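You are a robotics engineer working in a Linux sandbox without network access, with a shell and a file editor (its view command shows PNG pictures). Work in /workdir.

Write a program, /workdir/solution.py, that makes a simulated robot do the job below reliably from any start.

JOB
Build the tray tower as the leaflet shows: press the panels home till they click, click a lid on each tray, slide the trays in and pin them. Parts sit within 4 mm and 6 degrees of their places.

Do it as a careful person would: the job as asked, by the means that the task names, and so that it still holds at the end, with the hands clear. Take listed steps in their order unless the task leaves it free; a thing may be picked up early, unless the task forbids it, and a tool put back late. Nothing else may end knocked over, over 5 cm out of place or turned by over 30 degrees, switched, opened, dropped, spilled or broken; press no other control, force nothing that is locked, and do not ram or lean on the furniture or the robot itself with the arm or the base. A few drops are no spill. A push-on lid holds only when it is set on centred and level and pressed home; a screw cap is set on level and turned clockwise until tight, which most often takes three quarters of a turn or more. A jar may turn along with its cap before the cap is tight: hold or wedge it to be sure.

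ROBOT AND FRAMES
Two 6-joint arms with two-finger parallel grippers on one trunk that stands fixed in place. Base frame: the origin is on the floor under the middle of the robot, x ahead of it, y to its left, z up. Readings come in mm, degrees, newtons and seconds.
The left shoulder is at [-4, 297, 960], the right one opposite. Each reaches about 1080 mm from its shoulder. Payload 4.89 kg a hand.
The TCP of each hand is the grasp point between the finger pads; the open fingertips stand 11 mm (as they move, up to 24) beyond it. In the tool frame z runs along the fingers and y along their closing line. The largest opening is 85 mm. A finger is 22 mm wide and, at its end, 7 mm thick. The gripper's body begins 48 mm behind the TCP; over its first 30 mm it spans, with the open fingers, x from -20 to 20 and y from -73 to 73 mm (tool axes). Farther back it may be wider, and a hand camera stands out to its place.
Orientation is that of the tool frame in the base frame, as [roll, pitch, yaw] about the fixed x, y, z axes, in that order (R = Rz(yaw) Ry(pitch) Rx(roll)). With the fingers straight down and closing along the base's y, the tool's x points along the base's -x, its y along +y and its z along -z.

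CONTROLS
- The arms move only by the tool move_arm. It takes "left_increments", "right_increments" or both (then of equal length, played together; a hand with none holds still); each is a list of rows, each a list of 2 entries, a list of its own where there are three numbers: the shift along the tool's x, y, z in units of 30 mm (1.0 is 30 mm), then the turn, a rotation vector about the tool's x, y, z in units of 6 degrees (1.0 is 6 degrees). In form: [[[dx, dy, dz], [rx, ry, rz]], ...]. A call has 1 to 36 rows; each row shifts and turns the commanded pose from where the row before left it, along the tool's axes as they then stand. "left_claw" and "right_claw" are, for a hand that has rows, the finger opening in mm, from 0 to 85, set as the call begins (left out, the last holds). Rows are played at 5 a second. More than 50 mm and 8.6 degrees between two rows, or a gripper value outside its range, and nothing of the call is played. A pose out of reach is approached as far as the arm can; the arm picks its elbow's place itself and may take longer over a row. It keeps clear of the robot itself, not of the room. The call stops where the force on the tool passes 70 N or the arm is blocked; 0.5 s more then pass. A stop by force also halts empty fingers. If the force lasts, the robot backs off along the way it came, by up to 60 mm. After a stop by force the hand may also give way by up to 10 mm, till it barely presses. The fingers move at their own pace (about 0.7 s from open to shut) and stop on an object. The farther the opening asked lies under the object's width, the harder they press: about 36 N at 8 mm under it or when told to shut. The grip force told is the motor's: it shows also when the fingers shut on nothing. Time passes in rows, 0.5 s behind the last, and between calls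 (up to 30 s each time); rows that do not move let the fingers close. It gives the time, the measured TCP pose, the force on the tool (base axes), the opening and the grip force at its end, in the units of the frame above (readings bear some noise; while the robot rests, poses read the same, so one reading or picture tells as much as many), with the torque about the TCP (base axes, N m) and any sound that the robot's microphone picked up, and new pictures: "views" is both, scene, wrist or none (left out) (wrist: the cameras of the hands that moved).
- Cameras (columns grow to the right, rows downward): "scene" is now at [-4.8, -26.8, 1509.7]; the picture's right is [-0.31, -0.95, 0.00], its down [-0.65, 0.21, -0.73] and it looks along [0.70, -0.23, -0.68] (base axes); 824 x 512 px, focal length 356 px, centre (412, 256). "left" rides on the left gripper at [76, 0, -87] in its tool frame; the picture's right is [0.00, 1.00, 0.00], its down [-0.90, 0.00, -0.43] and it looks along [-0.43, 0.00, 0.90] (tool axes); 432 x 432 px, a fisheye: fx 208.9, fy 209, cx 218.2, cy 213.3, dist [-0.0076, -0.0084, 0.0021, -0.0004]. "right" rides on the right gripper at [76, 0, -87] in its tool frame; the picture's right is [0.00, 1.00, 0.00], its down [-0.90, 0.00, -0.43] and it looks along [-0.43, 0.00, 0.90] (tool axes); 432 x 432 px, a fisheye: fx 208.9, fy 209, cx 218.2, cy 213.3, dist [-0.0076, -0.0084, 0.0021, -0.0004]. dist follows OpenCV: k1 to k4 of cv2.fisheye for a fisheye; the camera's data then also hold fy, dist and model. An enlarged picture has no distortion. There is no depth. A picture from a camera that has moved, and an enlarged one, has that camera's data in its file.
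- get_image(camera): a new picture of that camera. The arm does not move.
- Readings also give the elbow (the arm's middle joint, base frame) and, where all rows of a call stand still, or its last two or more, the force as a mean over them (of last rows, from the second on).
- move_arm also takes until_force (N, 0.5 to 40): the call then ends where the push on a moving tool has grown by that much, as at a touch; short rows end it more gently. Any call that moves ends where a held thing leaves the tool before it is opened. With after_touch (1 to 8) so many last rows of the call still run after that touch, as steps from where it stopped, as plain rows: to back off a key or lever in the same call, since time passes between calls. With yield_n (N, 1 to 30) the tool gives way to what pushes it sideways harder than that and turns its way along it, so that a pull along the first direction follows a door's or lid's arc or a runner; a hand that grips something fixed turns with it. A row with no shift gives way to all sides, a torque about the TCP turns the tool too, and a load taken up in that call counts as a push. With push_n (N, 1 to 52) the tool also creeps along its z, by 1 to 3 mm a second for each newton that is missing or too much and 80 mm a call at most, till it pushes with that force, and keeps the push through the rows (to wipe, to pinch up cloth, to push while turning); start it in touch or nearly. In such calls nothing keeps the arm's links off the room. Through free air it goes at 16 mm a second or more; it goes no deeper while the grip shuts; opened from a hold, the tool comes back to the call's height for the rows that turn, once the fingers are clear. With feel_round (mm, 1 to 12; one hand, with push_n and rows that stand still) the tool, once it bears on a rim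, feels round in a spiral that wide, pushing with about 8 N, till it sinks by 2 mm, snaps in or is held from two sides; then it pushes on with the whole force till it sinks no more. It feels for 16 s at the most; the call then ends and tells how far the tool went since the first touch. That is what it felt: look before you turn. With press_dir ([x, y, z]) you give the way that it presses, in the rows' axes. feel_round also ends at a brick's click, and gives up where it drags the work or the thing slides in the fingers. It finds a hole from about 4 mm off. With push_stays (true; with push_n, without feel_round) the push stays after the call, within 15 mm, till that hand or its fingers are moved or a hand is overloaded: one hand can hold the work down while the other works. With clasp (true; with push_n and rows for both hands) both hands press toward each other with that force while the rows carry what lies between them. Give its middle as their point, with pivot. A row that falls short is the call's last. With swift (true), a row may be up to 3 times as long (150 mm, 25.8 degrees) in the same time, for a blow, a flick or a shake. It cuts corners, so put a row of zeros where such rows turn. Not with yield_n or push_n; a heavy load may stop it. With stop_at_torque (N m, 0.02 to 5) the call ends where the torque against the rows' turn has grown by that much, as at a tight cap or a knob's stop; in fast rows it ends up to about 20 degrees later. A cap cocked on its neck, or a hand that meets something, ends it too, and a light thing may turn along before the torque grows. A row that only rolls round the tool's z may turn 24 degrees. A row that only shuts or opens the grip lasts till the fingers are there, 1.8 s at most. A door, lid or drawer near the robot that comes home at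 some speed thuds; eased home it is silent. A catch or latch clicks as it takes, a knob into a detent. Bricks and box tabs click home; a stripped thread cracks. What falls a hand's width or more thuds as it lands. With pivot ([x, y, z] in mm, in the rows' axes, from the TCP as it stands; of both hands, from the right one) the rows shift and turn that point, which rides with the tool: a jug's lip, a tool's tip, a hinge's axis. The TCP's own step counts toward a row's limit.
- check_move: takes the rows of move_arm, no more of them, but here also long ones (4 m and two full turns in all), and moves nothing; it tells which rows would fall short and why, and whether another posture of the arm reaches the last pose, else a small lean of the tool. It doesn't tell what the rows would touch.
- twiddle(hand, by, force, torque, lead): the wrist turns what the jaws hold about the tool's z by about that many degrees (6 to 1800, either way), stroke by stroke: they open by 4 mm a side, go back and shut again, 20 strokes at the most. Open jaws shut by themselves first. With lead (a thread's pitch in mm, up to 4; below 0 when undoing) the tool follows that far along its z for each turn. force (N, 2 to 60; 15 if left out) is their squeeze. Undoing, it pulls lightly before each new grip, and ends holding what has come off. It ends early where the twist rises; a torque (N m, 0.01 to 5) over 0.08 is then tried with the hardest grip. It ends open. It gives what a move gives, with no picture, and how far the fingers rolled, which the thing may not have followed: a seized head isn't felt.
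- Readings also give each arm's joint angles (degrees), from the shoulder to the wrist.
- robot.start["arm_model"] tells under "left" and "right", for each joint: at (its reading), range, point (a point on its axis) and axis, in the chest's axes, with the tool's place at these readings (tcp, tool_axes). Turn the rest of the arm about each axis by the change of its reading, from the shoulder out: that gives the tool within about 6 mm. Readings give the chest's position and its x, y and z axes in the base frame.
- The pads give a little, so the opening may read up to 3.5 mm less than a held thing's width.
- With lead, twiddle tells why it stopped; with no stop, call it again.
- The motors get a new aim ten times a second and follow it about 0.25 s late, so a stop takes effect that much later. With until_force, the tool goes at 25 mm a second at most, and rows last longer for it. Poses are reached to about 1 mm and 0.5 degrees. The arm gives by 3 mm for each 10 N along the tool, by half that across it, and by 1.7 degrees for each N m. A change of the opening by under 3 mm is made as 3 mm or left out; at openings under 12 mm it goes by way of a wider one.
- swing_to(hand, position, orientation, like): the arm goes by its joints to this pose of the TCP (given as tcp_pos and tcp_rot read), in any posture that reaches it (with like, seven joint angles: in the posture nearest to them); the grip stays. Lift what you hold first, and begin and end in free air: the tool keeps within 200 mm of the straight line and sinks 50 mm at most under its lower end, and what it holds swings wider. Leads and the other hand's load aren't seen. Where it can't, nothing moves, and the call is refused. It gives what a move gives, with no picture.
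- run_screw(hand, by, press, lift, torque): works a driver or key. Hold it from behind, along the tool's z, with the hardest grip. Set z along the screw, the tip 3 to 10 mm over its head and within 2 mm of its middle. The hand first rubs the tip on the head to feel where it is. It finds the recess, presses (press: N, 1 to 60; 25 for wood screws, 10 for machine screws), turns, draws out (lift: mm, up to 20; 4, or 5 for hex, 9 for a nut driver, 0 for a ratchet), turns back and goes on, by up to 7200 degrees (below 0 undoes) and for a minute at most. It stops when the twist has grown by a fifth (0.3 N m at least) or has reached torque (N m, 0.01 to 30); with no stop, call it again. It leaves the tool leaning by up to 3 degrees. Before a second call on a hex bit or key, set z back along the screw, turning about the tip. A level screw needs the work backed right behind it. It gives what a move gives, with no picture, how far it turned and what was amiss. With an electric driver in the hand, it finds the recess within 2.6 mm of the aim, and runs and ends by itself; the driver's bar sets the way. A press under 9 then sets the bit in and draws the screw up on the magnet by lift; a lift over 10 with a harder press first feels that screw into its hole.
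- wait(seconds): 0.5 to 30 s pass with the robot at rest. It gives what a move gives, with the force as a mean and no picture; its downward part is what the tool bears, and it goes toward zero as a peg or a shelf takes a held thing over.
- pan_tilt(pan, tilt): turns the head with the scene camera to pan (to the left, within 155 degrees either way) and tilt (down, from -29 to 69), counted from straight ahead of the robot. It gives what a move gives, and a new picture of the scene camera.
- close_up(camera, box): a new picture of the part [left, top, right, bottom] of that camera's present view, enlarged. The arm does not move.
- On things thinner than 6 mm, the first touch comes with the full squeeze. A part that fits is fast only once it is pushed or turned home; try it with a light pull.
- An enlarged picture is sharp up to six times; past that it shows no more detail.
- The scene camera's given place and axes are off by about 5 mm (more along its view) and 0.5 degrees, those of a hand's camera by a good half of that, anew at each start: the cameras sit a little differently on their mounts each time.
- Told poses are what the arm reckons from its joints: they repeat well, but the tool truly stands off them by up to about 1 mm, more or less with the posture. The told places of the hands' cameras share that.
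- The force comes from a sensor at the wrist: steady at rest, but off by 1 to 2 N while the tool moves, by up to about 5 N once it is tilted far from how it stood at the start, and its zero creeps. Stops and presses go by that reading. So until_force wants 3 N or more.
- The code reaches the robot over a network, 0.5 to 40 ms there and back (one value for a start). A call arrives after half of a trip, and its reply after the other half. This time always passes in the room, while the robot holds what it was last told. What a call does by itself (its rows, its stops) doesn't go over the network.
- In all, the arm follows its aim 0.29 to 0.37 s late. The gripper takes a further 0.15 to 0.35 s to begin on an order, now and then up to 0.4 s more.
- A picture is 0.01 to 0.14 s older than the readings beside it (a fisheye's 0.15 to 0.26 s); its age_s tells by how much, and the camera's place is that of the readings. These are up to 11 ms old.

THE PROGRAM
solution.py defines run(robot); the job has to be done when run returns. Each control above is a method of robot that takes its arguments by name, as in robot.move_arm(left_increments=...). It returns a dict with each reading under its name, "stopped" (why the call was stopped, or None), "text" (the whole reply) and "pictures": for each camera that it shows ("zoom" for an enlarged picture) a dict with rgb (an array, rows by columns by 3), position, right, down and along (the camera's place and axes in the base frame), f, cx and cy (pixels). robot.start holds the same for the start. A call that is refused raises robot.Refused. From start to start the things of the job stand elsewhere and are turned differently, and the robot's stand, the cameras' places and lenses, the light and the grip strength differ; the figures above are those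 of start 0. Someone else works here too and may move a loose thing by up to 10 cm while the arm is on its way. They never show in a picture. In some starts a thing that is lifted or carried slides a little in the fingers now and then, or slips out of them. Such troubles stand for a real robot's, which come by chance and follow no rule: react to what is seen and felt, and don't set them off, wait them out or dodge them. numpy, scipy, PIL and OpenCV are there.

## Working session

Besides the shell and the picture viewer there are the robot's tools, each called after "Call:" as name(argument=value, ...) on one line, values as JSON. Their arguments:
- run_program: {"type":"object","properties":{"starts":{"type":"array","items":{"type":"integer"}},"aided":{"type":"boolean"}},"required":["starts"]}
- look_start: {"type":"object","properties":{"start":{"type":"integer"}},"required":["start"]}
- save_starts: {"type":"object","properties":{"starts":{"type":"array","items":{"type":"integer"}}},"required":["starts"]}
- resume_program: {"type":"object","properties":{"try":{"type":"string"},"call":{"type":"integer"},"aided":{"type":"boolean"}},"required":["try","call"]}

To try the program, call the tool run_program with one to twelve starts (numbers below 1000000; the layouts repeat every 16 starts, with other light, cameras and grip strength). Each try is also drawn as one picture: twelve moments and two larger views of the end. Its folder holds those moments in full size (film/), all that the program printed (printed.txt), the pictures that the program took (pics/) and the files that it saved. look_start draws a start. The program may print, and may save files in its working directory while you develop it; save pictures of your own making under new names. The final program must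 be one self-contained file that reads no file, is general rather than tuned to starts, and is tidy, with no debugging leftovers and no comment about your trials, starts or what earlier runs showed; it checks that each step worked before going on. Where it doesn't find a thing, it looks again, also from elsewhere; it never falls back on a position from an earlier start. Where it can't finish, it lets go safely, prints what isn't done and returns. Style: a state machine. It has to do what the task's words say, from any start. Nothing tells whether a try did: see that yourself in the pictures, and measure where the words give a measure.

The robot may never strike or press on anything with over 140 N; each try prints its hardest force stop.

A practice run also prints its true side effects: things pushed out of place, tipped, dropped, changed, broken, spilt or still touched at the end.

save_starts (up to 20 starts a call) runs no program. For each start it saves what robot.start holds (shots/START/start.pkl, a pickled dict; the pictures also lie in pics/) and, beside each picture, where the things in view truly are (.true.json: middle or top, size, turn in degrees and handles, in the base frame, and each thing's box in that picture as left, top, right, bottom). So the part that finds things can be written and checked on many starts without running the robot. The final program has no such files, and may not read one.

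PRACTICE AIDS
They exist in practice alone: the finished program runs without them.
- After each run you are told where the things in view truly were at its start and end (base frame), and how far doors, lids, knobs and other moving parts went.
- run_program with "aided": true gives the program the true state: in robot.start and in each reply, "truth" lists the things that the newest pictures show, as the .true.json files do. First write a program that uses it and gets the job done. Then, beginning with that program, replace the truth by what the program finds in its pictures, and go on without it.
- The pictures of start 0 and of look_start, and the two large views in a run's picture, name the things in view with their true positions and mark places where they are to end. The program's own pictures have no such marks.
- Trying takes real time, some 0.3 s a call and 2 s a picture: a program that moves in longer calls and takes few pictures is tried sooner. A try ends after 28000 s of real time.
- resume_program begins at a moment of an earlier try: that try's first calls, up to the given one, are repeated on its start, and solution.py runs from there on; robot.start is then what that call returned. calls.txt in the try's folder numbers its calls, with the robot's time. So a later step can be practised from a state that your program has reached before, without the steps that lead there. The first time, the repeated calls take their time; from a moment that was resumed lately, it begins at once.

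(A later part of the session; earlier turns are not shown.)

Call:
run_program(starts=[34,32])

```text
start 34: the program crashed; ended at 50 s after 19 calls; force stops 0; side effects: none; picture: runs/014_start34/film.png
truly, at the start (base frame, mm): tower base middle [773.0, -150.0, 749.0], turned -83.0 degrees; green drill tray middle [601.0, -421.0, 747.0], turned -89.0 degrees; yellow drill tray middle [574.0, -188.0, 747.0], turned 65.0 degrees; red drill tray middle [609.0, -510.0, 747.0], turned -91.0 degrees; blue drill tray middle [585.0, -344.0, 747.0], turned -84.0 degrees; locking pin middle [576.0, 125.0, 815.0], turned -109.0 degrees; teal tower side middle [764.0, 157.0, 822.0], turned -76.0 degrees; tower back middle [785.0, 77.0, 822.0], turned -76.0 degrees; purple tower side middle [805.0, -3.0, 822.0], turned -76.0 degrees; tower top middle [633.0, 22.0, 754.0], turned 93.0 degrees; tray lid middle [753.0, -429.0, 747.0], turned 8.0 degrees; tray lid middle [822.0, -302.0, 747.0], turned -106.0 degrees; tray lid middle [885.0, -514.0, 747.0], turned -180.0 degrees; tray lid middle [874.0, -405.0, 747.0], turned 108.0 degrees; pin block middle [576.0, 125.0, 762.0], turned -109.0 degrees; panel rack middle [785.0, 77.0, 749.0], turned -76.0 degrees
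truly, at the end (base frame, mm): tower base middle [773.0, -150.0, 749.0], turned -83.0 degrees; green drill tray middle [601.0, -421.0, 747.0], turned -89.0 degrees; yellow drill tray middle [574.0, -188.0, 747.0], turned 65.0 degrees; red drill tray middle [609.0, -510.0, 747.0], turned -91.0 degrees; blue drill tray middle [585.0, -344.0, 747.0], turned -84.0 degrees; locking pin middle [576.0, 125.0, 815.0], turned -109.0 degrees; teal tower side middle [764.0, 157.0, 822.0], turned -76.0 degrees; tower back middle [785.0, 77.0, 822.0], turned -76.0 degrees; purple tower side middle [805.0, -3.0, 822.0], turned -76.0 degrees; tower top middle [633.0, 22.0, 754.0], turned 93.0 degrees; tray lid middle [753.0, -429.0, 747.0], turned 8.0 degrees; tray lid middle [822.0, -302.0, 747.0], turned -106.0 degrees; tray lid middle [885.0, -514.0, 747.0], turned -180.0 degrees; tray lid middle [874.0, -405.0, 747.0], turned 108.0 degrees
 -1.52  1.01] 1.00 1.00 9 [1.64 0.82 0.58] #7.4
   locate base [ 1.1  -0.07  2.49  0.29] 0.60 0.84 134 [0.86 0.54 0.35] #7.5
   locate lid 1 [-14.46   5.24  -0.46  -0.72] 1.00 1.00 96 [0.27 1.09 0.63] #7.6
   locate lid 2 [ 4.57 13.78 -0.47 -0.68] 1.00 1.00 96 [0.56 0.31 0.58] #7.7
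   locate lid 3 [-1.14 -2.9  -0.02  0.09] 1.00 1.00 71 [0.9  0.81 0.89] #7.8
   locate lid 4 [ 0.76 16.82 -0.5  -0.38] 1.00 1.00 96 [1.08 0.4  0.81] #7.9
   locate table [-0.61 -7.25  0.09 -0.05] 0.90 0.90 137 [0.7  0.72 0.08] #7.10
   find base None 
   -- PLAN 49.80 
Traceback (most recent call last):
  File "solution.py", line 2024, in run
    Builder(robot).run()
    ~~~~~~~~~~~~~~~~~~^^
  File "solution.py", line 1693, in run
    state = getattr(self, state.name.lower())()
  File "solution.py", line 1849, in plan
    move = self.planner.next_move(self.step())
  File "solution.py", line 1493, in next_move
    return next((move for least in (4, 0) for move in self.options(things, seats, least) if move), None)
  File "solution.py", line 1493, in <genexpr>
    return next((move for least in (4, 0) for move in self.options(things, seats, least) if move), None)
                                                      ~~~~~~~~~~~~^^^^^^^^^^^^^^^^^^^^^^
  File "solution.py", line 1461, in options
    yield self.direct(things, seats, least, steepest=30 if least else 90)
          ~~~~~~~~~~~^^^^^^^^^^^^^^^^^^^^^^^^^^^^^^^^^^^^^^^^^^^^^^^^^^^^
  File "solution.py", line 1387, in direct
    margin = min(self.known_seat_margin(hand, thing, grasp, seat), AMPLE)
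                 ~~~~~~~~~~~~~~~~~~~~~~^^^^^^^^^^^^^^^^^^^^^^^^^^
  File "solution.py", line 1362, in known_seat_margin
    self.seat_margins[key] = self.seat_margin(hand, thing, grasp, seat)
                             ~~~~~~~~~~~~~~~~^^^^^^^^^^^^^^^^^^^^^^^^^^
  File "solution.py", line 1350, in seat_margin
    margin = self.room.margin(hand, [seat.place(off) @ grasp.tool for off in stops], grasp.width,
                                     ~~~~~~~~~~^^^^^
  File "solution.py", line 1300, in place
    return self.frame @ shift(*off) @ self.offset
           ~~~~~~~~~~~^~~~~~~~~~~~~
ValueError: matmul: Input operand 0 does not have enough dimensions (has 0, gufunc core with signature (n?,k),(k,m?)->(n?,m?) requires 1)

start 32: the program crashed; ended at 59 s after 20 calls; force stops 0; side effects: none; picture: runs/014_start32/film.png
truly, at the start (base frame, mm): tower base middle [738.0, -205.0, 749.0], turned 90.0 degrees; green drill tray middle [726.0, -479.0, 747.0], turned -80.0 degrees; yellow drill tray middle [698.0, -318.0, 747.0], turned -88.0 degrees; red drill tray middle [711.0, -582.0, 747.0], turned 95.0 degrees; blue drill tray middle [724.0, -393.0, 747.0], turned -87.0 degrees; locking pin middle [689.0, 86.0, 815.0], turned -82.0 degrees; teal tower side middle [848.0, 133.0, 822.0], turned -85.0 degrees; tower back middle [855.0, 51.0, 822.0], turned -85.0 degrees; purple tower side middle [862.0, -31.0, 822.0], turned -85.0 degrees; tower top middle [702.0, -75.0, 754.0], turned 76.0 degrees; tray lid middle [1006.0, -549.0, 747.0], turned -2.0 degrees; tray lid middle [894.0, -189.0, 747.0], turned -97.0 degrees; tray lid middle [918.0, -520.0, 747.0], turned 163.0 degrees; tray lid middle [900.0, -315.0, 747.0], turned -114.0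 degrees; pin block middle [689.0, 86.0, 762.0], turned -82.0 degrees; panel rack middle [855.0, 51.0, 749.0], turned -85.0 degrees
truly, at the end (base frame, mm): tower base middle [738.0, -205.0, 749.0], turned 90.0 degrees; green drill tray middle [726.0, -479.0, 747.0], turned -80.0 degrees; yellow drill tray middle [698.0, -318.0, 747.0], turned -88.0 degrees; red drill tray middle [711.0, -582.0, 747.0], turned 95.0 degrees; blue drill tray middle [724.0, -393.0, 747.0], turned -87.0 degrees; locking pin middle [689.0, 86.0, 815.0], turned -82.0 degrees; teal tower side middle [848.0, 133.0, 822.0], turned -85.0 degrees; tower back middle [855.0, 51.0, 822.0], turned -85.0 degrees; purple tower side middle [862.0, -31.0, 822.0], turned -85.0 degrees; tower top middle [702.0, -75.0, 754.0], turned 76.0 degrees; tray lid middle [1006.0, -549.0, 747.0], turned -2.0 degrees; tray lid middle [894.0, -189.0, 747.0], turned -97.0 degrees; tray lid middle [918.0, -520.0, 747.0], turned 163.0 degrees; tray lid middle [900.0, -315.0, 747.0], turned -114.0 degrees; leaflet middle [1092.0, -222.0, 873.0], turned -96.0 degrees
 0 15 1.00 347 #1.0
   cal 0 42 0.99 387 #2.0
   cal 80 28 1.00 403 #3.0
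   cal -80 28 1.00 403 #4.0
   cal 40 20 0.85 403 #5.0
   calibrated right [ 0.29 -2.2  -1.23 -0.    0.21  0.03 -1.57  2.65  0.46  0.13] 2.87 
   locate rack [2.88 7.39 0.41 0.02] 0.92 0.85 310 [0.12 0.17 0.1 ] #6.0
   locate block [ 4.75 -2.43  0.68  0.01] 0.99 0.99 99 [0.21 0.49 0.68] #6.1
   locate yellow [0. 0. 0. 0.] 0.00 0.00 0 [inf inf inf] #6.2
   locate blue [ 0.  0.  0. -0.] 0.00 0.00 0 [inf inf inf] #6.3
   locate leaflet [10.22 -2.07  0.03  0.49] 0.92 0.92 59 [1.51 0.84 0.24] #6.4
   locate base [-0.53 -1.14 -1.01 -0.05] 1.00 1.00 111 [0.46 0.34 0.22] #6.5
   locate top [-1.45 -6.84  1.91  0.05] 1.00 1.00 121 [0.16 0.18 0.27] #6.6
   locate lid 1 [ -1.23 -14.4   -0.73   0.04] 1.00 1.00 96 [0.89 1.24 0.85] #6.7
   locate lid 4 [ 3.81 12.07 -0.83  0.2 ] 1.00 1.00 96 [0.63 0.79 0.63] #6.8
   locate table [ 0.09 -2.41  0.01 -0.02] 0.97 0.97 99 [1.82 1.53 0.1 ] #6.9
   locate green [ 6.45  5.51 -0.47  0.48] 0.85 0.86 131 [0.28 0.34 0.33] #7.0
   locate yellow [2.36 4.35 0.06 0.71] 0.47 0.53 128 [1.18 0.43 0.96] #7.1
   locate red [-7.84 -7.08 -0.23 -0.72] 0.96 0.97 131 [0.37 0.34 0.42] #7.2
   locate blue [ 3.36  5.76 -0.61  1.27] 0.86 0.88 130 [0.61 0.27 0.49] #7.3
   locate leaflet [-2.52  1.35  0.19 -0.02] 1.00 1.00 21 [1.26 0.77 0.28] #7.4
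   locate base [ 0.44  1.55  1.94 -0.16] 0.70 0.86 165 [0.79 0.24 0.31] #7.5
   locate top [ 1.05  1.89 -1.27  0.2 ] 0.70 0.79 125 [1.73 0.56 0.76] #7.6
   locate lid 1 [1.86 2.71 0.44 0.33] 1.00 1.00 59 [1.25 0.53 1.27] #7.7
   locate lid 2 [-14.79   6.87  -0.17   0.35] 1.00 1.00 96 [1.15 0.36 0.82] #7.8
   locate lid 3 [-14.19   3.78  -0.22   0.55] 1.00 1.00 96 [0.73 0.4  0.65] #7.9
   locate lid 4 [-3.49 -1.51  0.48  0.32] 1.00 1.00 96 [1.53 0.71 1.15] #7.10
   locate table [ 0.28 -5.48 -0.02  0.14] 0.88 0.88 147 [0.93 0.68 0.08] #7.11
   find yellow None 
Traceback (most recent call last):
  File "solution.py", line 2024, in run
    Builder(robot).run()
    ~~~~~~~~~~~~~~~~~~^^
  File "solution.py", line 1693, in run
    state = getattr(self, state.name.lower())()
  File "solution.py", line 1834, in search
    look_over(thing.place[:3, 3])
              ~~~~~~~~~~~^^^^^^^
TypeError: 'NoneType' object is not subscriptable
```

```bash
cd /workdir; wc -l src/*.py; ls runs
```

```text
  155 src/a_geometry.py
  224 src/b_parts.py
  192 src/c_vision.py
   85 src/d_arm.py
  164 src/e_survey.py
  395 src/f_motion.py
  278 src/g_plan.py
  157 src/h_eyes.py
  374 src/i_builder.py
 2024 total
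002_start2
003_start2
004_start2
005_start2
006_start2
007_start2
008_start2
009_start2
010_start2
011_start16
011_start17
011_start18
011_start19
011_start20
011_start21
011_start22
011_start23
012_start24
012_start25
012_start26
012_start27
012_start28
012_start29
012_start30
012_start31
013_start34
014_start32
014_start34
```

```bash
cd /workdir; cat src/h_eyes.py
```

```text
# ---------------------------------------------------------------- keeping track of things

SURE = 0.6           # the share of a part's silhouette that has to show where it is expected
EXACT = 1.5          # the doubt that a close look leaves at the most
HAND_DOUBT = 6.0
SCENE_DOUBT = 20.0
OVERVIEWS = [(yaw, pitch, distance) for distance in (340, 420) for pitch in (10, 25, 40, 55)
             for yaw in (0, 35, -35, 80, -80)]
FRONT_VIEWS = list(itertools.product((0, 25, -25, 60, -60), (18, 30, 42), (300, 350, 400)))


class Sight(Enum):
    THERE = auto()
    GONE = auto()
    UNCLEAR = auto()


def verdict(fit):
    return Sight.UNCLEAR if fit.silhouette < 22 else Sight.THERE if fit.quality > SURE else Sight.GONE


class Eyes:
    """Finds the things with the three cameras and keeps their places up to date."""

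    def __init__(self, link, room, parts, hands):
        self.link, self.room, self.hands = link, room, hands
        self.base = parts["base"]
        self.scene_lens = Picture(link.robot.start["pictures"]["scene"])

    def scene_picture(self, data):
        boxes = [box.placed(hand.place, 8) for hand in self.hands for box in gripper_boxes(hand.gap)]
        balls = np.vstack([hand.arm.solve(hand.place)[2] + (0, 0, 0, 8) for hand in self.hands])
        return Picture(data, EYE, boxes, balls)

    def work_area(self):
        """Points that span the part of the table that the arms can reach."""
        return apply(self.room.table.place, list(itertools.product(
            np.linspace(0, 560, 8), np.linspace(0, TABLE_SIZE[1], 10), (0, 130))))

    def find_table(self, data):
        self.scene_lens = picture = self.scene_picture(data)
        ahead = picture.frame[:3, 2]
        place, score = find_table([picture], np.degrees(np.arctan2(ahead[1], ahead[0])) + 15)
        fit = Fit(self.room.table.members(), place, picture, (16, 16, 4, 0.2, 0.2, 2))
        debug("table", score, fit.quality)
        if score < 0.6 or fit.quality < 0.35:
            raise Setback("the table is not in view")
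        self.room.table.put(levelled(fit.place))
        self.room.table.doubt = SCENE_DOUBT

    def scan_scene(self):
        leaflet = apply(self.room.table.place, [(640, 250, 280), (640, 750, 280)])
        data = self.link.picture("scene", self.scene_lens, np.vstack([self.work_area(), leaflet]))
        for thing in self.room.missing():
            self.find(thing, self.scene_picture(data), SCENE_DOUBT)

    def find(self, thing, picture, doubt):
        """Looks for the thing all over the table."""
        finder = Finder(picture, self.room.table.place, self.room.boxes(thing.family(), 2))
        place = finder.find(thing.members(), thing.last, swing=35 if thing.kind == "leaflet" else 180)
        debug("find", thing.name, None if place is None else (place[:2, 3], heading(place)))
        if place is not None:
            thing.put(place)
            thing.doubt = doubt

    def fit(self, thing, picture, play):
        return Fit(thing.members(), levelled(thing.place), picture, play, self.room.boxes(thing.family(), 1))

    def locate(self, thing, picture, reach=10.0):
        """Measures a thing near where it is thought to stand, and keeps a result that is exact or clearly new."""
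        reach += thing.doubt
        fit = self.fit(thing, picture, (reach, reach, 1.5, 0.1, 0.1, 2 + reach / 3))
        debug("locate", thing.name, to_twist(inv(thing.place) @ fit.place)[[0, 1, 2, 5]], fit.quality, fit.agreement, fit.silhouette, fit.spread[[0, 1, 5]], fit=fit)
        doubt = 3 * fit.spread[:2].max()
        moved = difference(thing.place, fit.place)[0] > doubt + thing.doubt + 3
        if verdict(fit) is Sight.THERE and (moved or doubt < max(thing.doubt, EXACT)):
            thing.put(fit.place)
            thing.doubt = doubt if doubt > EXACT else 0.0
        return verdict(fit)

    def see_load(self, hand, picture):
        """Measures how the held thing sits in the fingers, where it may have slid or tipped."""
        load = hand.load
        firm, slid = (Fit(load.members(), load.place, picture, play, frame=hand.place)
                      for play in ((1.5, 0.7, 1.5, 0.4, 1, 0.4), (14, 0.7, 14, 0.4, 16, 0.4)))
        fit = slid if slid.agreement > firm.agreement + 0.08 else firm
        debug("load", load.name, "slid" if fit is slid else "firm", to_twist(inv(hand.place) @ fit.place @ inv(load.offset)), fit.quality, firm.agreement, slid.agreement, fit.silhouette, fit=fit)
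        if verdict(fit) is Sight.THERE:
            load.put(inv(hand.place) @ fit.place, hand)
        return verdict(fit)

    def see_tray(self, tray, picture):
        """Measures how far a tray has gone into the tower."""
        fit = Fit(tray.members(), tray.place, picture, (1, 14, 0.5, 0.1, 0.3, 1), self.room.boxes(tray.family(), 0.5))
        debug("tray", tray.name, to_twist(inv(tray.place) @ fit.place), fit.quality, fit.agreement, fit.count, fit.spread[:3], fit=fit)
        if fit.count > 20 and fit.agreement > 0.5:
            tray.put(tray.offset @ shift(y=to_twist(inv(tray.place) @ fit.place)[1]), tray.parent)

    def tower_picture(self, hand):
        """A picture of the tower from above its front, where nothing in the hand hides it."""
        if not hand.face(apply(self.base.place, (0, -50, 30)), FRONT_VIEWS, heading(self.base.place) + 90):
            raise Setback(f"the {hand.name} camera gets no view of the tower's front")
        return hand.picture(apply(self.base.place, self.base.wire()))

    def tower_gives_way(self, hand):
        """Whether the tower shows farther back than it stood, as when a tray pushes it along."""
        base = self.base
        fit = Fit(base.members(), base.place @ shift(y=12), hand.picture(apply(base.place, base.wire())),
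                  (2, 18, 0.5, 0.1, 0.1, 2), self.room.boxes(base.family(), 1))
        debug("midway", "base", to_twist(inv(base.place) @ fit.place), fit.quality, fit.agreement, fit.count, fit.spread[:3], fit=fit)
        return fit.agreement > 0.5 and fit.spread[1] < 2 and to_twist(inv(base.place) @ fit.place)[1] > 12

    def review(self, hand):
        """Checks all that the hand's camera shows well, and looks for what is missing."""
        picture = hand.picture()
        for thing in self.room.standing() + [self.room.table] if hand.calibrated else ():
            if thing.kind in ("leaflet", "table"):
                if thing.doubt:
                    self.locate(thing, picture, 0)
            elif picture.scale(thing.place[:3, 3]) > 0.38 and self.locate(thing, picture) is Sight.GONE:
                thing.go_missing()
        for thing in self.room.missing():
            self.find(thing, picture, HAND_DOUBT)

    def calibrate(self, hand):
        """Works out how the hand's camera sits on its mount, from views of the base from all sides."""
        base, sights = self.base, []
        for yaw, pitch in ((0, 15), (0, 42), (80, 28), (-80, 28), (40, 20), (-40, 20), (120, 15), (-120, 15)):
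            middle = apply(base.place, (0, 0, BASE_HEIGHT))
            views = [(yaw, pitch + more, distance) for distance in (250, 320) for more in (0, 12, -12)]
            if len(sights) < 5 and hand.face(middle, views):
                picture = hand.picture(apply(base.place, base.wire()))
                fit = self.fit(base, picture, (base.doubt + 8, base.doubt + 8, 5, 1, 1, 5))
                debug("cal", yaw, pitch, fit.quality, fit.count, fit=fit)
                if fit.quality > SURE:
                    sights.append((picture.told, inv(picture.told) @ fit.place @ shift(z=BASE_HEIGHT)))
                    base.put(levelled(fit.place))
                    base.doubt = HAND_DOUBT
        if len(sights) < 3:
            base.go_missing()
            raise Setback(f"the {hand.name} camera has too few views of the base")

        def misfit(values):
            seen = base.place @ flat(*values[6:]) @ shift(z=BASE_HEIGHT)
            misses = [to_twist(inv(seen) @ camera @ from_twist(values[:6]) @ sight) / (0.3, 0.3, 0.3, 0.15, 0.15, 0.1)
                      for camera, sight in sights]
            return np.r_[np.ravel(misses), values[:6] / (3, 3, 3, 0.3, 0.3, 0.3), values[8]]

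        solution = least_squares(misfit, np.zeros(10))
        debug("calibrated", hand.name, solution.x, np.abs(solution.fun).max())
        if np.abs(solution.fun).max() > 10:
            raise Setback(f"the {hand.name} camera's views of the base do not agree")
        hand.correction, hand.calibrated = from_twist(solution.x[:6]), True
        base.put(base.place @ flat(*solution.x[6:]))
        base.doubt = 0.0
```

```bash
cd /workdir; cat src/i_builder.py
```

```text
# ---------------------------------------------------------------- the state machine

STEPS = PANELS + ("top",) + TRAYS + ("pin",)
HARDEST_PRESS = 56.0
MOST_TRIES = 24   # moves and setbacks for one step of the leaflet


def make_parts():
    """All things, in the order in which they are best looked for."""
    parts = {name: Thing(name) for name in ("rack", "block") + TRAYS + ("leaflet", "base", "top") + PANELS + ("pin",)}
    parts.update({f"lid {number}": Thing(f"lid {number}", "lid") for number in range(1, len(TRAYS) + 1)})
    for name, offset in IN_HOLDER.items():
        parts[name].put(offset, parts["block" if name == "pin" else "rack"])
    return parts


class Builder:
    """Each state is a method that does one step, checks it and returns the next state, or raises a Setback."""

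    def __init__(self, robot):
        self.link = Link(robot)
        self.parts = make_parts()
        self.room = Room(list(self.parts.values()))
        self.hands = [Hand(name, self.link, self.room) for name in HANDS]
        for hand, other in zip(self.hands, reversed(self.hands)):
            hand.other = other
        self.eyes = Eyes(self.link, self.room, self.parts, self.hands)
        self.planner = Planner(self.room, self.parts, self.hands)
        self.hand = None       # the one at work; the other rests
        self.move = None
        self.retreat = None    # where the hand backs off to if the present step fails
        self.focus = None      # where the present step takes place
        self.misses = 0        # failed tries at the seat with the present hold
        self.tries = Counter()

    def run(self):
        state = State.SURVEY
        while state is not State.DONE:
            try:
                debug("--", state.name, self.link.reading["clock"])
                state = getattr(self, state.name.lower())()
            except Setback as setback:
                print(f"{state.name.lower()}: {setback}")
                state = self.after_setback(state)
        undone = [name for name in STEPS if not self.parts[name].fitted]
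        print("Not done: " + ", ".join(undone) if undone else "The tray tower is built and pinned.")

    def step(self):
        """The part that the leaflet asks for next."""
        return next((name for name in STEPS if not self.parts[name].fitted), None)

    def after_setback(self, state):
        task = "finish" if state is State.FINISH else "survey" if state is State.SURVEY else self.step()
        self.tries[task] += 1
        if task == "finish":
            return State.FINISH if self.tries[task] < 3 else State.DONE
        if task == "survey":
            return State.SURVEY if self.tries[task] < 5 else State.DONE
        return State.RECOVER if self.tries[task] < MOST_TRIES else State.FINISH

    # ---- helpers

    def choose_rest(self, hand):
        """Parks the hand where it hides the least of the table from the head."""
        table, area = self.room.table.place, self.eyes.work_area()
        side = np.sign(hand.foot[1])
        view = copy.copy(self.eyes.scene_lens)

        def hiding(tool):
            view.boxes, view.balls = [], hand.balls(tool)
            return view.hidden(area).mean() - 0.0002 * side * apply(inv(table), tool[:3, 3])[1]

        rests = [flat(*hand.foot[:2], height, heading(table) + side * swing) @ shift(x=out) @ pointing(0)
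                 for swing in range(-40, 70, 8) for out, height in ((380, 1180), (320, 1130))]
        for tool in sorted(rests, key=hiding):
            if self.room.margin(hand, [tool], OPEN) > 12:
                with suppress(NoWay):
                    hand.travel(tool)
                    return tool
        return hand.aim

    def park(self, hand):
        if difference(hand.aim, hand.rest)[0] > 10:
            hand.travel(hand.rest)

    def take_up(self, hand):
        """Makes this the hand at work."""
        self.park(hand.other)
        self.hand = self.planner.favourite = hand
        if not hand.calibrated:
            self.eyes.calibrate(hand)

    def tool_at(self, off=(0, 0, 0)):
        """The tool pose that puts the held thing this far from its seat."""
        return self.move.seat.place(off) @ inv(self.move.thing.offset)

    def gone_in(self):
        """How far the held thing is from its seat, along the seat's axes."""
        seat = self.move.seat
        return (self.move.thing.place[:3, 3] - seat.place()[:3, 3]) @ seat.frame[:3, :3]

    def holding(self):
        grasp, gap = self.move.grasp, self.hand.gap
        return 8 < gap < grasp.opening - 3 if grasp.askew else max(1.2, grasp.width - 5) < gap < grasp.width + 3

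    def check_hold(self):
        if not self.holding():
            raise Setback(f"the {self.move.thing.name} is not held as it should be")

    def confirm(self, thing, picture):
        """Makes sure that the place of a thing is known exactly."""
        if self.eyes.locate(thing, picture) is Sight.GONE:
            self.focus = thing.place[:3, 3]
            thing.go_missing()
            raise Setback(f"the {thing.name} is not where it was")
        if thing.doubt > 2 * EXACT:
            raise Setback(f"the {thing.name} does not show well")

    def look_at_seat(self):
        """Measures the held thing and what it is to go on, in one picture."""
        thing, seat, hand, _ = self.move
        self.check_hold()
        host = seat.parent and seat.parent.root
        picture = hand.picture(np.vstack([apply(each.place, each.wire()) for each in (thing, host) if each]))
        if self.eyes.see_load(hand, picture) is Sight.GONE and seat.action is not State.LAY:
            self.misses += 1
            raise Setback(f"the {thing.name} does not sit in the fingers as it should")
        if host and seat.action is not State.SLIDE:
            self.confirm(host, picture)

    def set_down(self):
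        """Lowers the held thing until something bears it. Tells whether that is its seat."""
        unloaded = self.hand.force
        while self.gone_in()[2] > -5:
            self.hand.slide_by((0, 0, -np.clip(self.gone_in()[2] + 0.5, 1.5, 5)), 2)
            debug("down", self.gone_in(), self.hand.force - unloaded)
            self.check_hold()
            if (self.hand.force - unloaded)[2] > 2.5:
                return self.gone_in()[2] < 5
        return False

    # ---- states

    def survey(self):
        """Finds the table, takes the arms out of the head's view and looks for all things."""
        tries = self.tries["survey"]
        pan, tilt = self.link.robot.start["head pan, tilt"]
        first = self.link.robot.start if not tries else self.link.call("pan_tilt", pan=pan + (12, -12, 25, -25)[tries - 1], tilt=tilt)
        self.eyes.find_table(first["pictures"]["scene"])
        rests = [self.choose_rest(hand) for hand in self.hands]
        self.eyes.find_table(self.link.picture("scene", None, None))
        self.eyes.scan_scene()
        for hand, rest in zip(self.hands, rests):
            hand.rests_at(rest)
        middle = apply(self.room.table.place, (200, 330, 0))
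        self.hand = self.planner.favourite = min(self.hands, key=lambda hand: np.linalg.norm(hand.foot - middle))
        return State.SEARCH

    def search(self):
        """Looks for what is missing from ever new places, then measures what only the head has seen."""
        hand, table = self.hand, self.room.table.place

        def look_over(point):
            if hand.face(np.r_[point[:2], TABLE_HEIGHT], OVERVIEWS):
                self.eyes.review(hand)

        if self.focus is not None:
            look_over(self.focus)
            if self.room.missing():
                if not hand.load:
                    self.park(hand)
                self.eyes.scan_scene()
        for spot in itertools.product((170, 380), (400, 180, 650), [0]):
            if any(thing.kind != "leaflet" for thing in self.room.missing()):
                look_over(apply(table, spot))
        missing = [thing.name for thing in self.room.missing() if thing.kind != "leaflet"]
        if missing:
            raise Setback("cannot find: " + ", ".join(missing))
        self.take_up(hand)
        for thing in self.room.standing():
            if thing.doubt > HAND_DOUBT and not hand.load:
                look_over(thing.place[:3, 3])
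        return State.PLAN

    def plan(self):
        """Chooses the next move; with a thing in hand, whether to go on with it or to put it away."""
        if self.hand.load:
            thing, seat, hand, grasp = self.move
            if self.misses >= 3 or self.planner.seat_margin(hand, thing, grasp._replace(tool=inv(thing.offset)), seat) < -3:
                self.planner.note_failure(self.move)
                self.move = self.move._replace(seat=self.planner.put_away(self.move) or seat)
                self.misses = 0
            return State.CARRY
        self.tries[self.step()] += 1
        if self.step() is None or self.tries[self.step()] > MOST_TRIES:
            return State.FINISH
        move = self.planner.next_move(self.step())
        if move is None:
            raise Setback(f"no hand gets at the {self.step()} part")
        debug("move", move.thing.name, move.seat.parent and move.seat.parent.name, move.hand.name, move.grasp[1:],
              self.planner.pick_margin(move.hand, move.thing, move.grasp), self.planner.seat_margin(move.hand, move.thing, move.grasp, move.seat))
        self.take_up(move.hand)
        self.move, self.misses = move, 0
        return State.PICK

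    def pick(self):
        """Looks at the thing from just over it, takes it and lifts it."""
        thing, _, hand, grasp = self.move
        root = thing.root
        self.focus = thing.place[:3, 3]
        self.planner.note_failure(self.move)
        hand.travel(shift(z=HOVER) @ thing.place @ grasp.tool, grasp.opening)
        self.confirm(root, hand.picture(apply(root.place, root.wire())))
        if self.planner.pick_margin(hand, thing, grasp) < -2:
            return State.PLAN
        tool = thing.place @ grasp.tool
        self.retreat = shift(z=HOVER) @ tool
        hand.play(line(hand.aim, self.retreat, 10) + line(self.retreat, shift(z=35) @ tool, 10), still=0)
        if hand.play(line(hand.aim, tool, 5), until_force=8):
            raise Setback(f"the fingers meet something on their way down to the {thing.name}")
        hand.settle(tool, (0, 0, 0))
        hand.play([], gap=0, free=False)
        debug("grip", hand.gap, hand.force)
        self.check_hold()
        x, _, z, _, tilt, _ = to_twist(inv(tool) @ hand.place)
        way_out = (0, 0, HOVER) if thing.parent is not self.parts["base"] else root.place[:3, 1] * (TRAY_ENTRY - 12) + (0, 0, 2)
        thing.put(inv(grasp.tool @ from_twist(np.array([x, 0, z, 0, tilt, 0]))), hand)
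        hand.load, self.retreat = thing, None
        if hand.slide_by(way_out, 8):
            raise Setback(f"the {thing.name} does not come up")
        debug("lift", hand.gap, hand.force)
        self.check_hold()
        self.planner.forget_failure(self.move)
        return State.CARRY

    def carry(self):
        """Brings the thing up to its seat, looking at both on the way."""
        thing, seat, hand, _ = self.move
        self.focus = seat.place()[:3, 3]
        if seat.action is State.SLIDE:
            self.confirm(seat.parent, self.eyes.tower_picture(hand))
        hand.travel(self.tool_at(seat.lead_in[0]))
        self.look_at_seat()
        for off in seat.lead_in[1:]:
            self.retreat = self.tool_at(seat.lead_in[0])
            if hand.play(line(hand.aim, self.retreat, 10) + line(self.retreat, self.tool_at(off), 8)):
                raise Setback(f"the {thing.name} does not get to its seat")
            self.look_at_seat()
        return seat.action

    def press(self):
        """Sets the thing on straight and presses, step by step, until it clicks."""
        thing, seat, hand, _ = self.move
        hand.settle(self.tool_at((0, 0, seat.lead_in[-1][2] - 2)), thing.offset[:3, 3])
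        clicks, unloaded = self.link.clicks, hand.force
        while True:
            hand.slide_by((0, 0, -np.clip(self.gone_in()[2] - 2, 3, 5)), 1.5)
            height, push = self.gone_in()[2], np.linalg.norm(hand.force - unloaded)
            debug("press", self.gone_in(), hand.force - unloaded, hand.gap, self.link.clicks - clicks)
            self.check_hold()
            if self.link.clicks > clicks and height < 4:
                return State.RELEASE
            if push > (HARDEST_PRESS if height < 5 else 12) or height < -12:
                self.misses += 1
                raise Setback(f"the {thing.name} does not click home")

    def slide(self):
        """Slides the tray along its rails until it meets the back."""
        thing, seat, hand, _ = self.move
        base = seat.parent
        hand.settle(self.tool_at(seat.lead_in[-1]), apply(thing.offset, (0, 44, 0)))
        self.retreat = self.tool_at((0, TRAY_ENTRY - 12, 3))
        for off in ((0, TRAY_ENTRY + 36, 2.5), (0, 2.5, 1.5)):
            stopped = hand.slide_by(base.place[:3, :3] @ (off - self.gone_in()), 5, until_force=7)
            debug("slide", self.gone_in(), hand.force @ base.place[:3, :3], stopped)
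            self.check_hold()
            if (stopped and self.gone_in()[1] < -2) or (off[1] < 0 and self.eyes.tower_gives_way(hand)):
                self.misses += 1
                raise Setback(f"the {thing.name} tray catches in the tower")
        if not self.set_down():
            self.misses += 1
            raise Setback(f"the rails do not bear the {thing.name} tray")
        return State.RELEASE

    def thread(self):
        """Lowers the pin through the handles, feeling round where it catches."""
        thing, seat, hand, _ = self.move
        hand.settle(self.tool_at((0, 0, 130)), thing.offset[:3, 3])
        self.retreat = self.tool_at(seat.lead_in[0])
        for x, y in ((0, 0), (0, -1.5), (0, 1.5), (1.5, 0), (-1.5, 0), (0, -3), (0, 3), (3, 0), (-3, 0)):
            if x or y:
                hand.play(line(hand.aim, self.tool_at((x, y, self.gone_in()[2] + 4)), 2), free=False)
            stopped = hand.slide_by((0, 0, -self.gone_in()[2] - 3), 4, until_force=6)
            debug("thread", self.gone_in(), hand.force, stopped)
            self.check_hold()
            if self.gone_in()[2] < 3:
                return State.RELEASE
        self.misses += 1
        raise Setback("the pin does not go through")

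    def lay(self):
        """Lowers the thing until the table or its holder bears it."""
        thing, seat, hand, _ = self.move
        self.retreat = self.tool_at(seat.lead_in[-1])
        hand.settle(self.retreat if seat.parent else self.tool_at((0, 0, 20)), thing.offset[:3, 3])
        if not self.set_down():
            self.misses += 3
            raise Setback(f"the {thing.name} meets something as it is put down")
        return State.RELEASE

    def release(self):
        """Eases off, opens and draws the hand clear."""
        thing, seat, hand, _ = self.move
        hand.play(line(hand.aim, hand.place, 5), free=False)
        hand.play([], gap=hand.gap + 10, free=False)
        thing.put(seat.offset if seat.parent else levelled(thing.place), seat.parent)
        hand.load, self.retreat = None, None
        hand.play(line(hand.aim, shift(*(seat.frame[:3, :3] @ seat.way_out)) @ hand.aim, 10))
        return State.CHECK

    def check(self):
        """Looks whether the thing has stayed where it was let go."""
        thing, seat, hand, _ = self.move
        root = thing.root
        if seat.action is State.SLIDE:
            picture = self.eyes.tower_picture(hand)
            self.confirm(root, picture)
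            self.eyes.see_tray(thing, picture)
            if thing.offset[1, 3] < seat.offset[1, 3] - 2:
                raise Setback(f"the {thing.name} tray stands out of the tower")
            thing.fitted = True
        else:
            thing.fitted = seat.parent is self.parts["base"]
            self.confirm(root, hand.picture(apply(root.place, root.wire())))
        return State.PLAN

    def recover(self):
        """Backs the hand off and takes stock of what it holds."""
        hand, retreat = self.hand, self.retreat
        self.retreat = None
        if hand.load and not self.holding():
            self.focus = hand.load.place[:3, 3]
            hand.load.go_missing()
            hand.load = None
        if self.move and not hand.load:
            hand.play([], gap=max(self.move.grasp.opening, hand.gap + 8), free=False)
        if retreat is not None:
            hand.play(line(hand.aim, retreat, 8))
        if hand.load and 0 < self.misses < 3 and not self.room.missing():
            return State.PLAN
        hand.rise(200)
        return State.SEARCH

    def finish(self):
        """Puts down what the hand may still hold, and takes the hands clear."""
        hand = self.hand
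        if self.retreat is not None:
            self.recover()
        if hand.load:
            seat = self.planner.put_away(self.move)
            if seat is None:
                raise Setback(f"there is no place to put the {hand.load.name} down")
            self.move = self.move._replace(seat=seat)
            self.carry()
            self.lay()
            self.release()
        self.park(hand)
        return State.DONE


def run(robot):
    Builder(robot).run()
```

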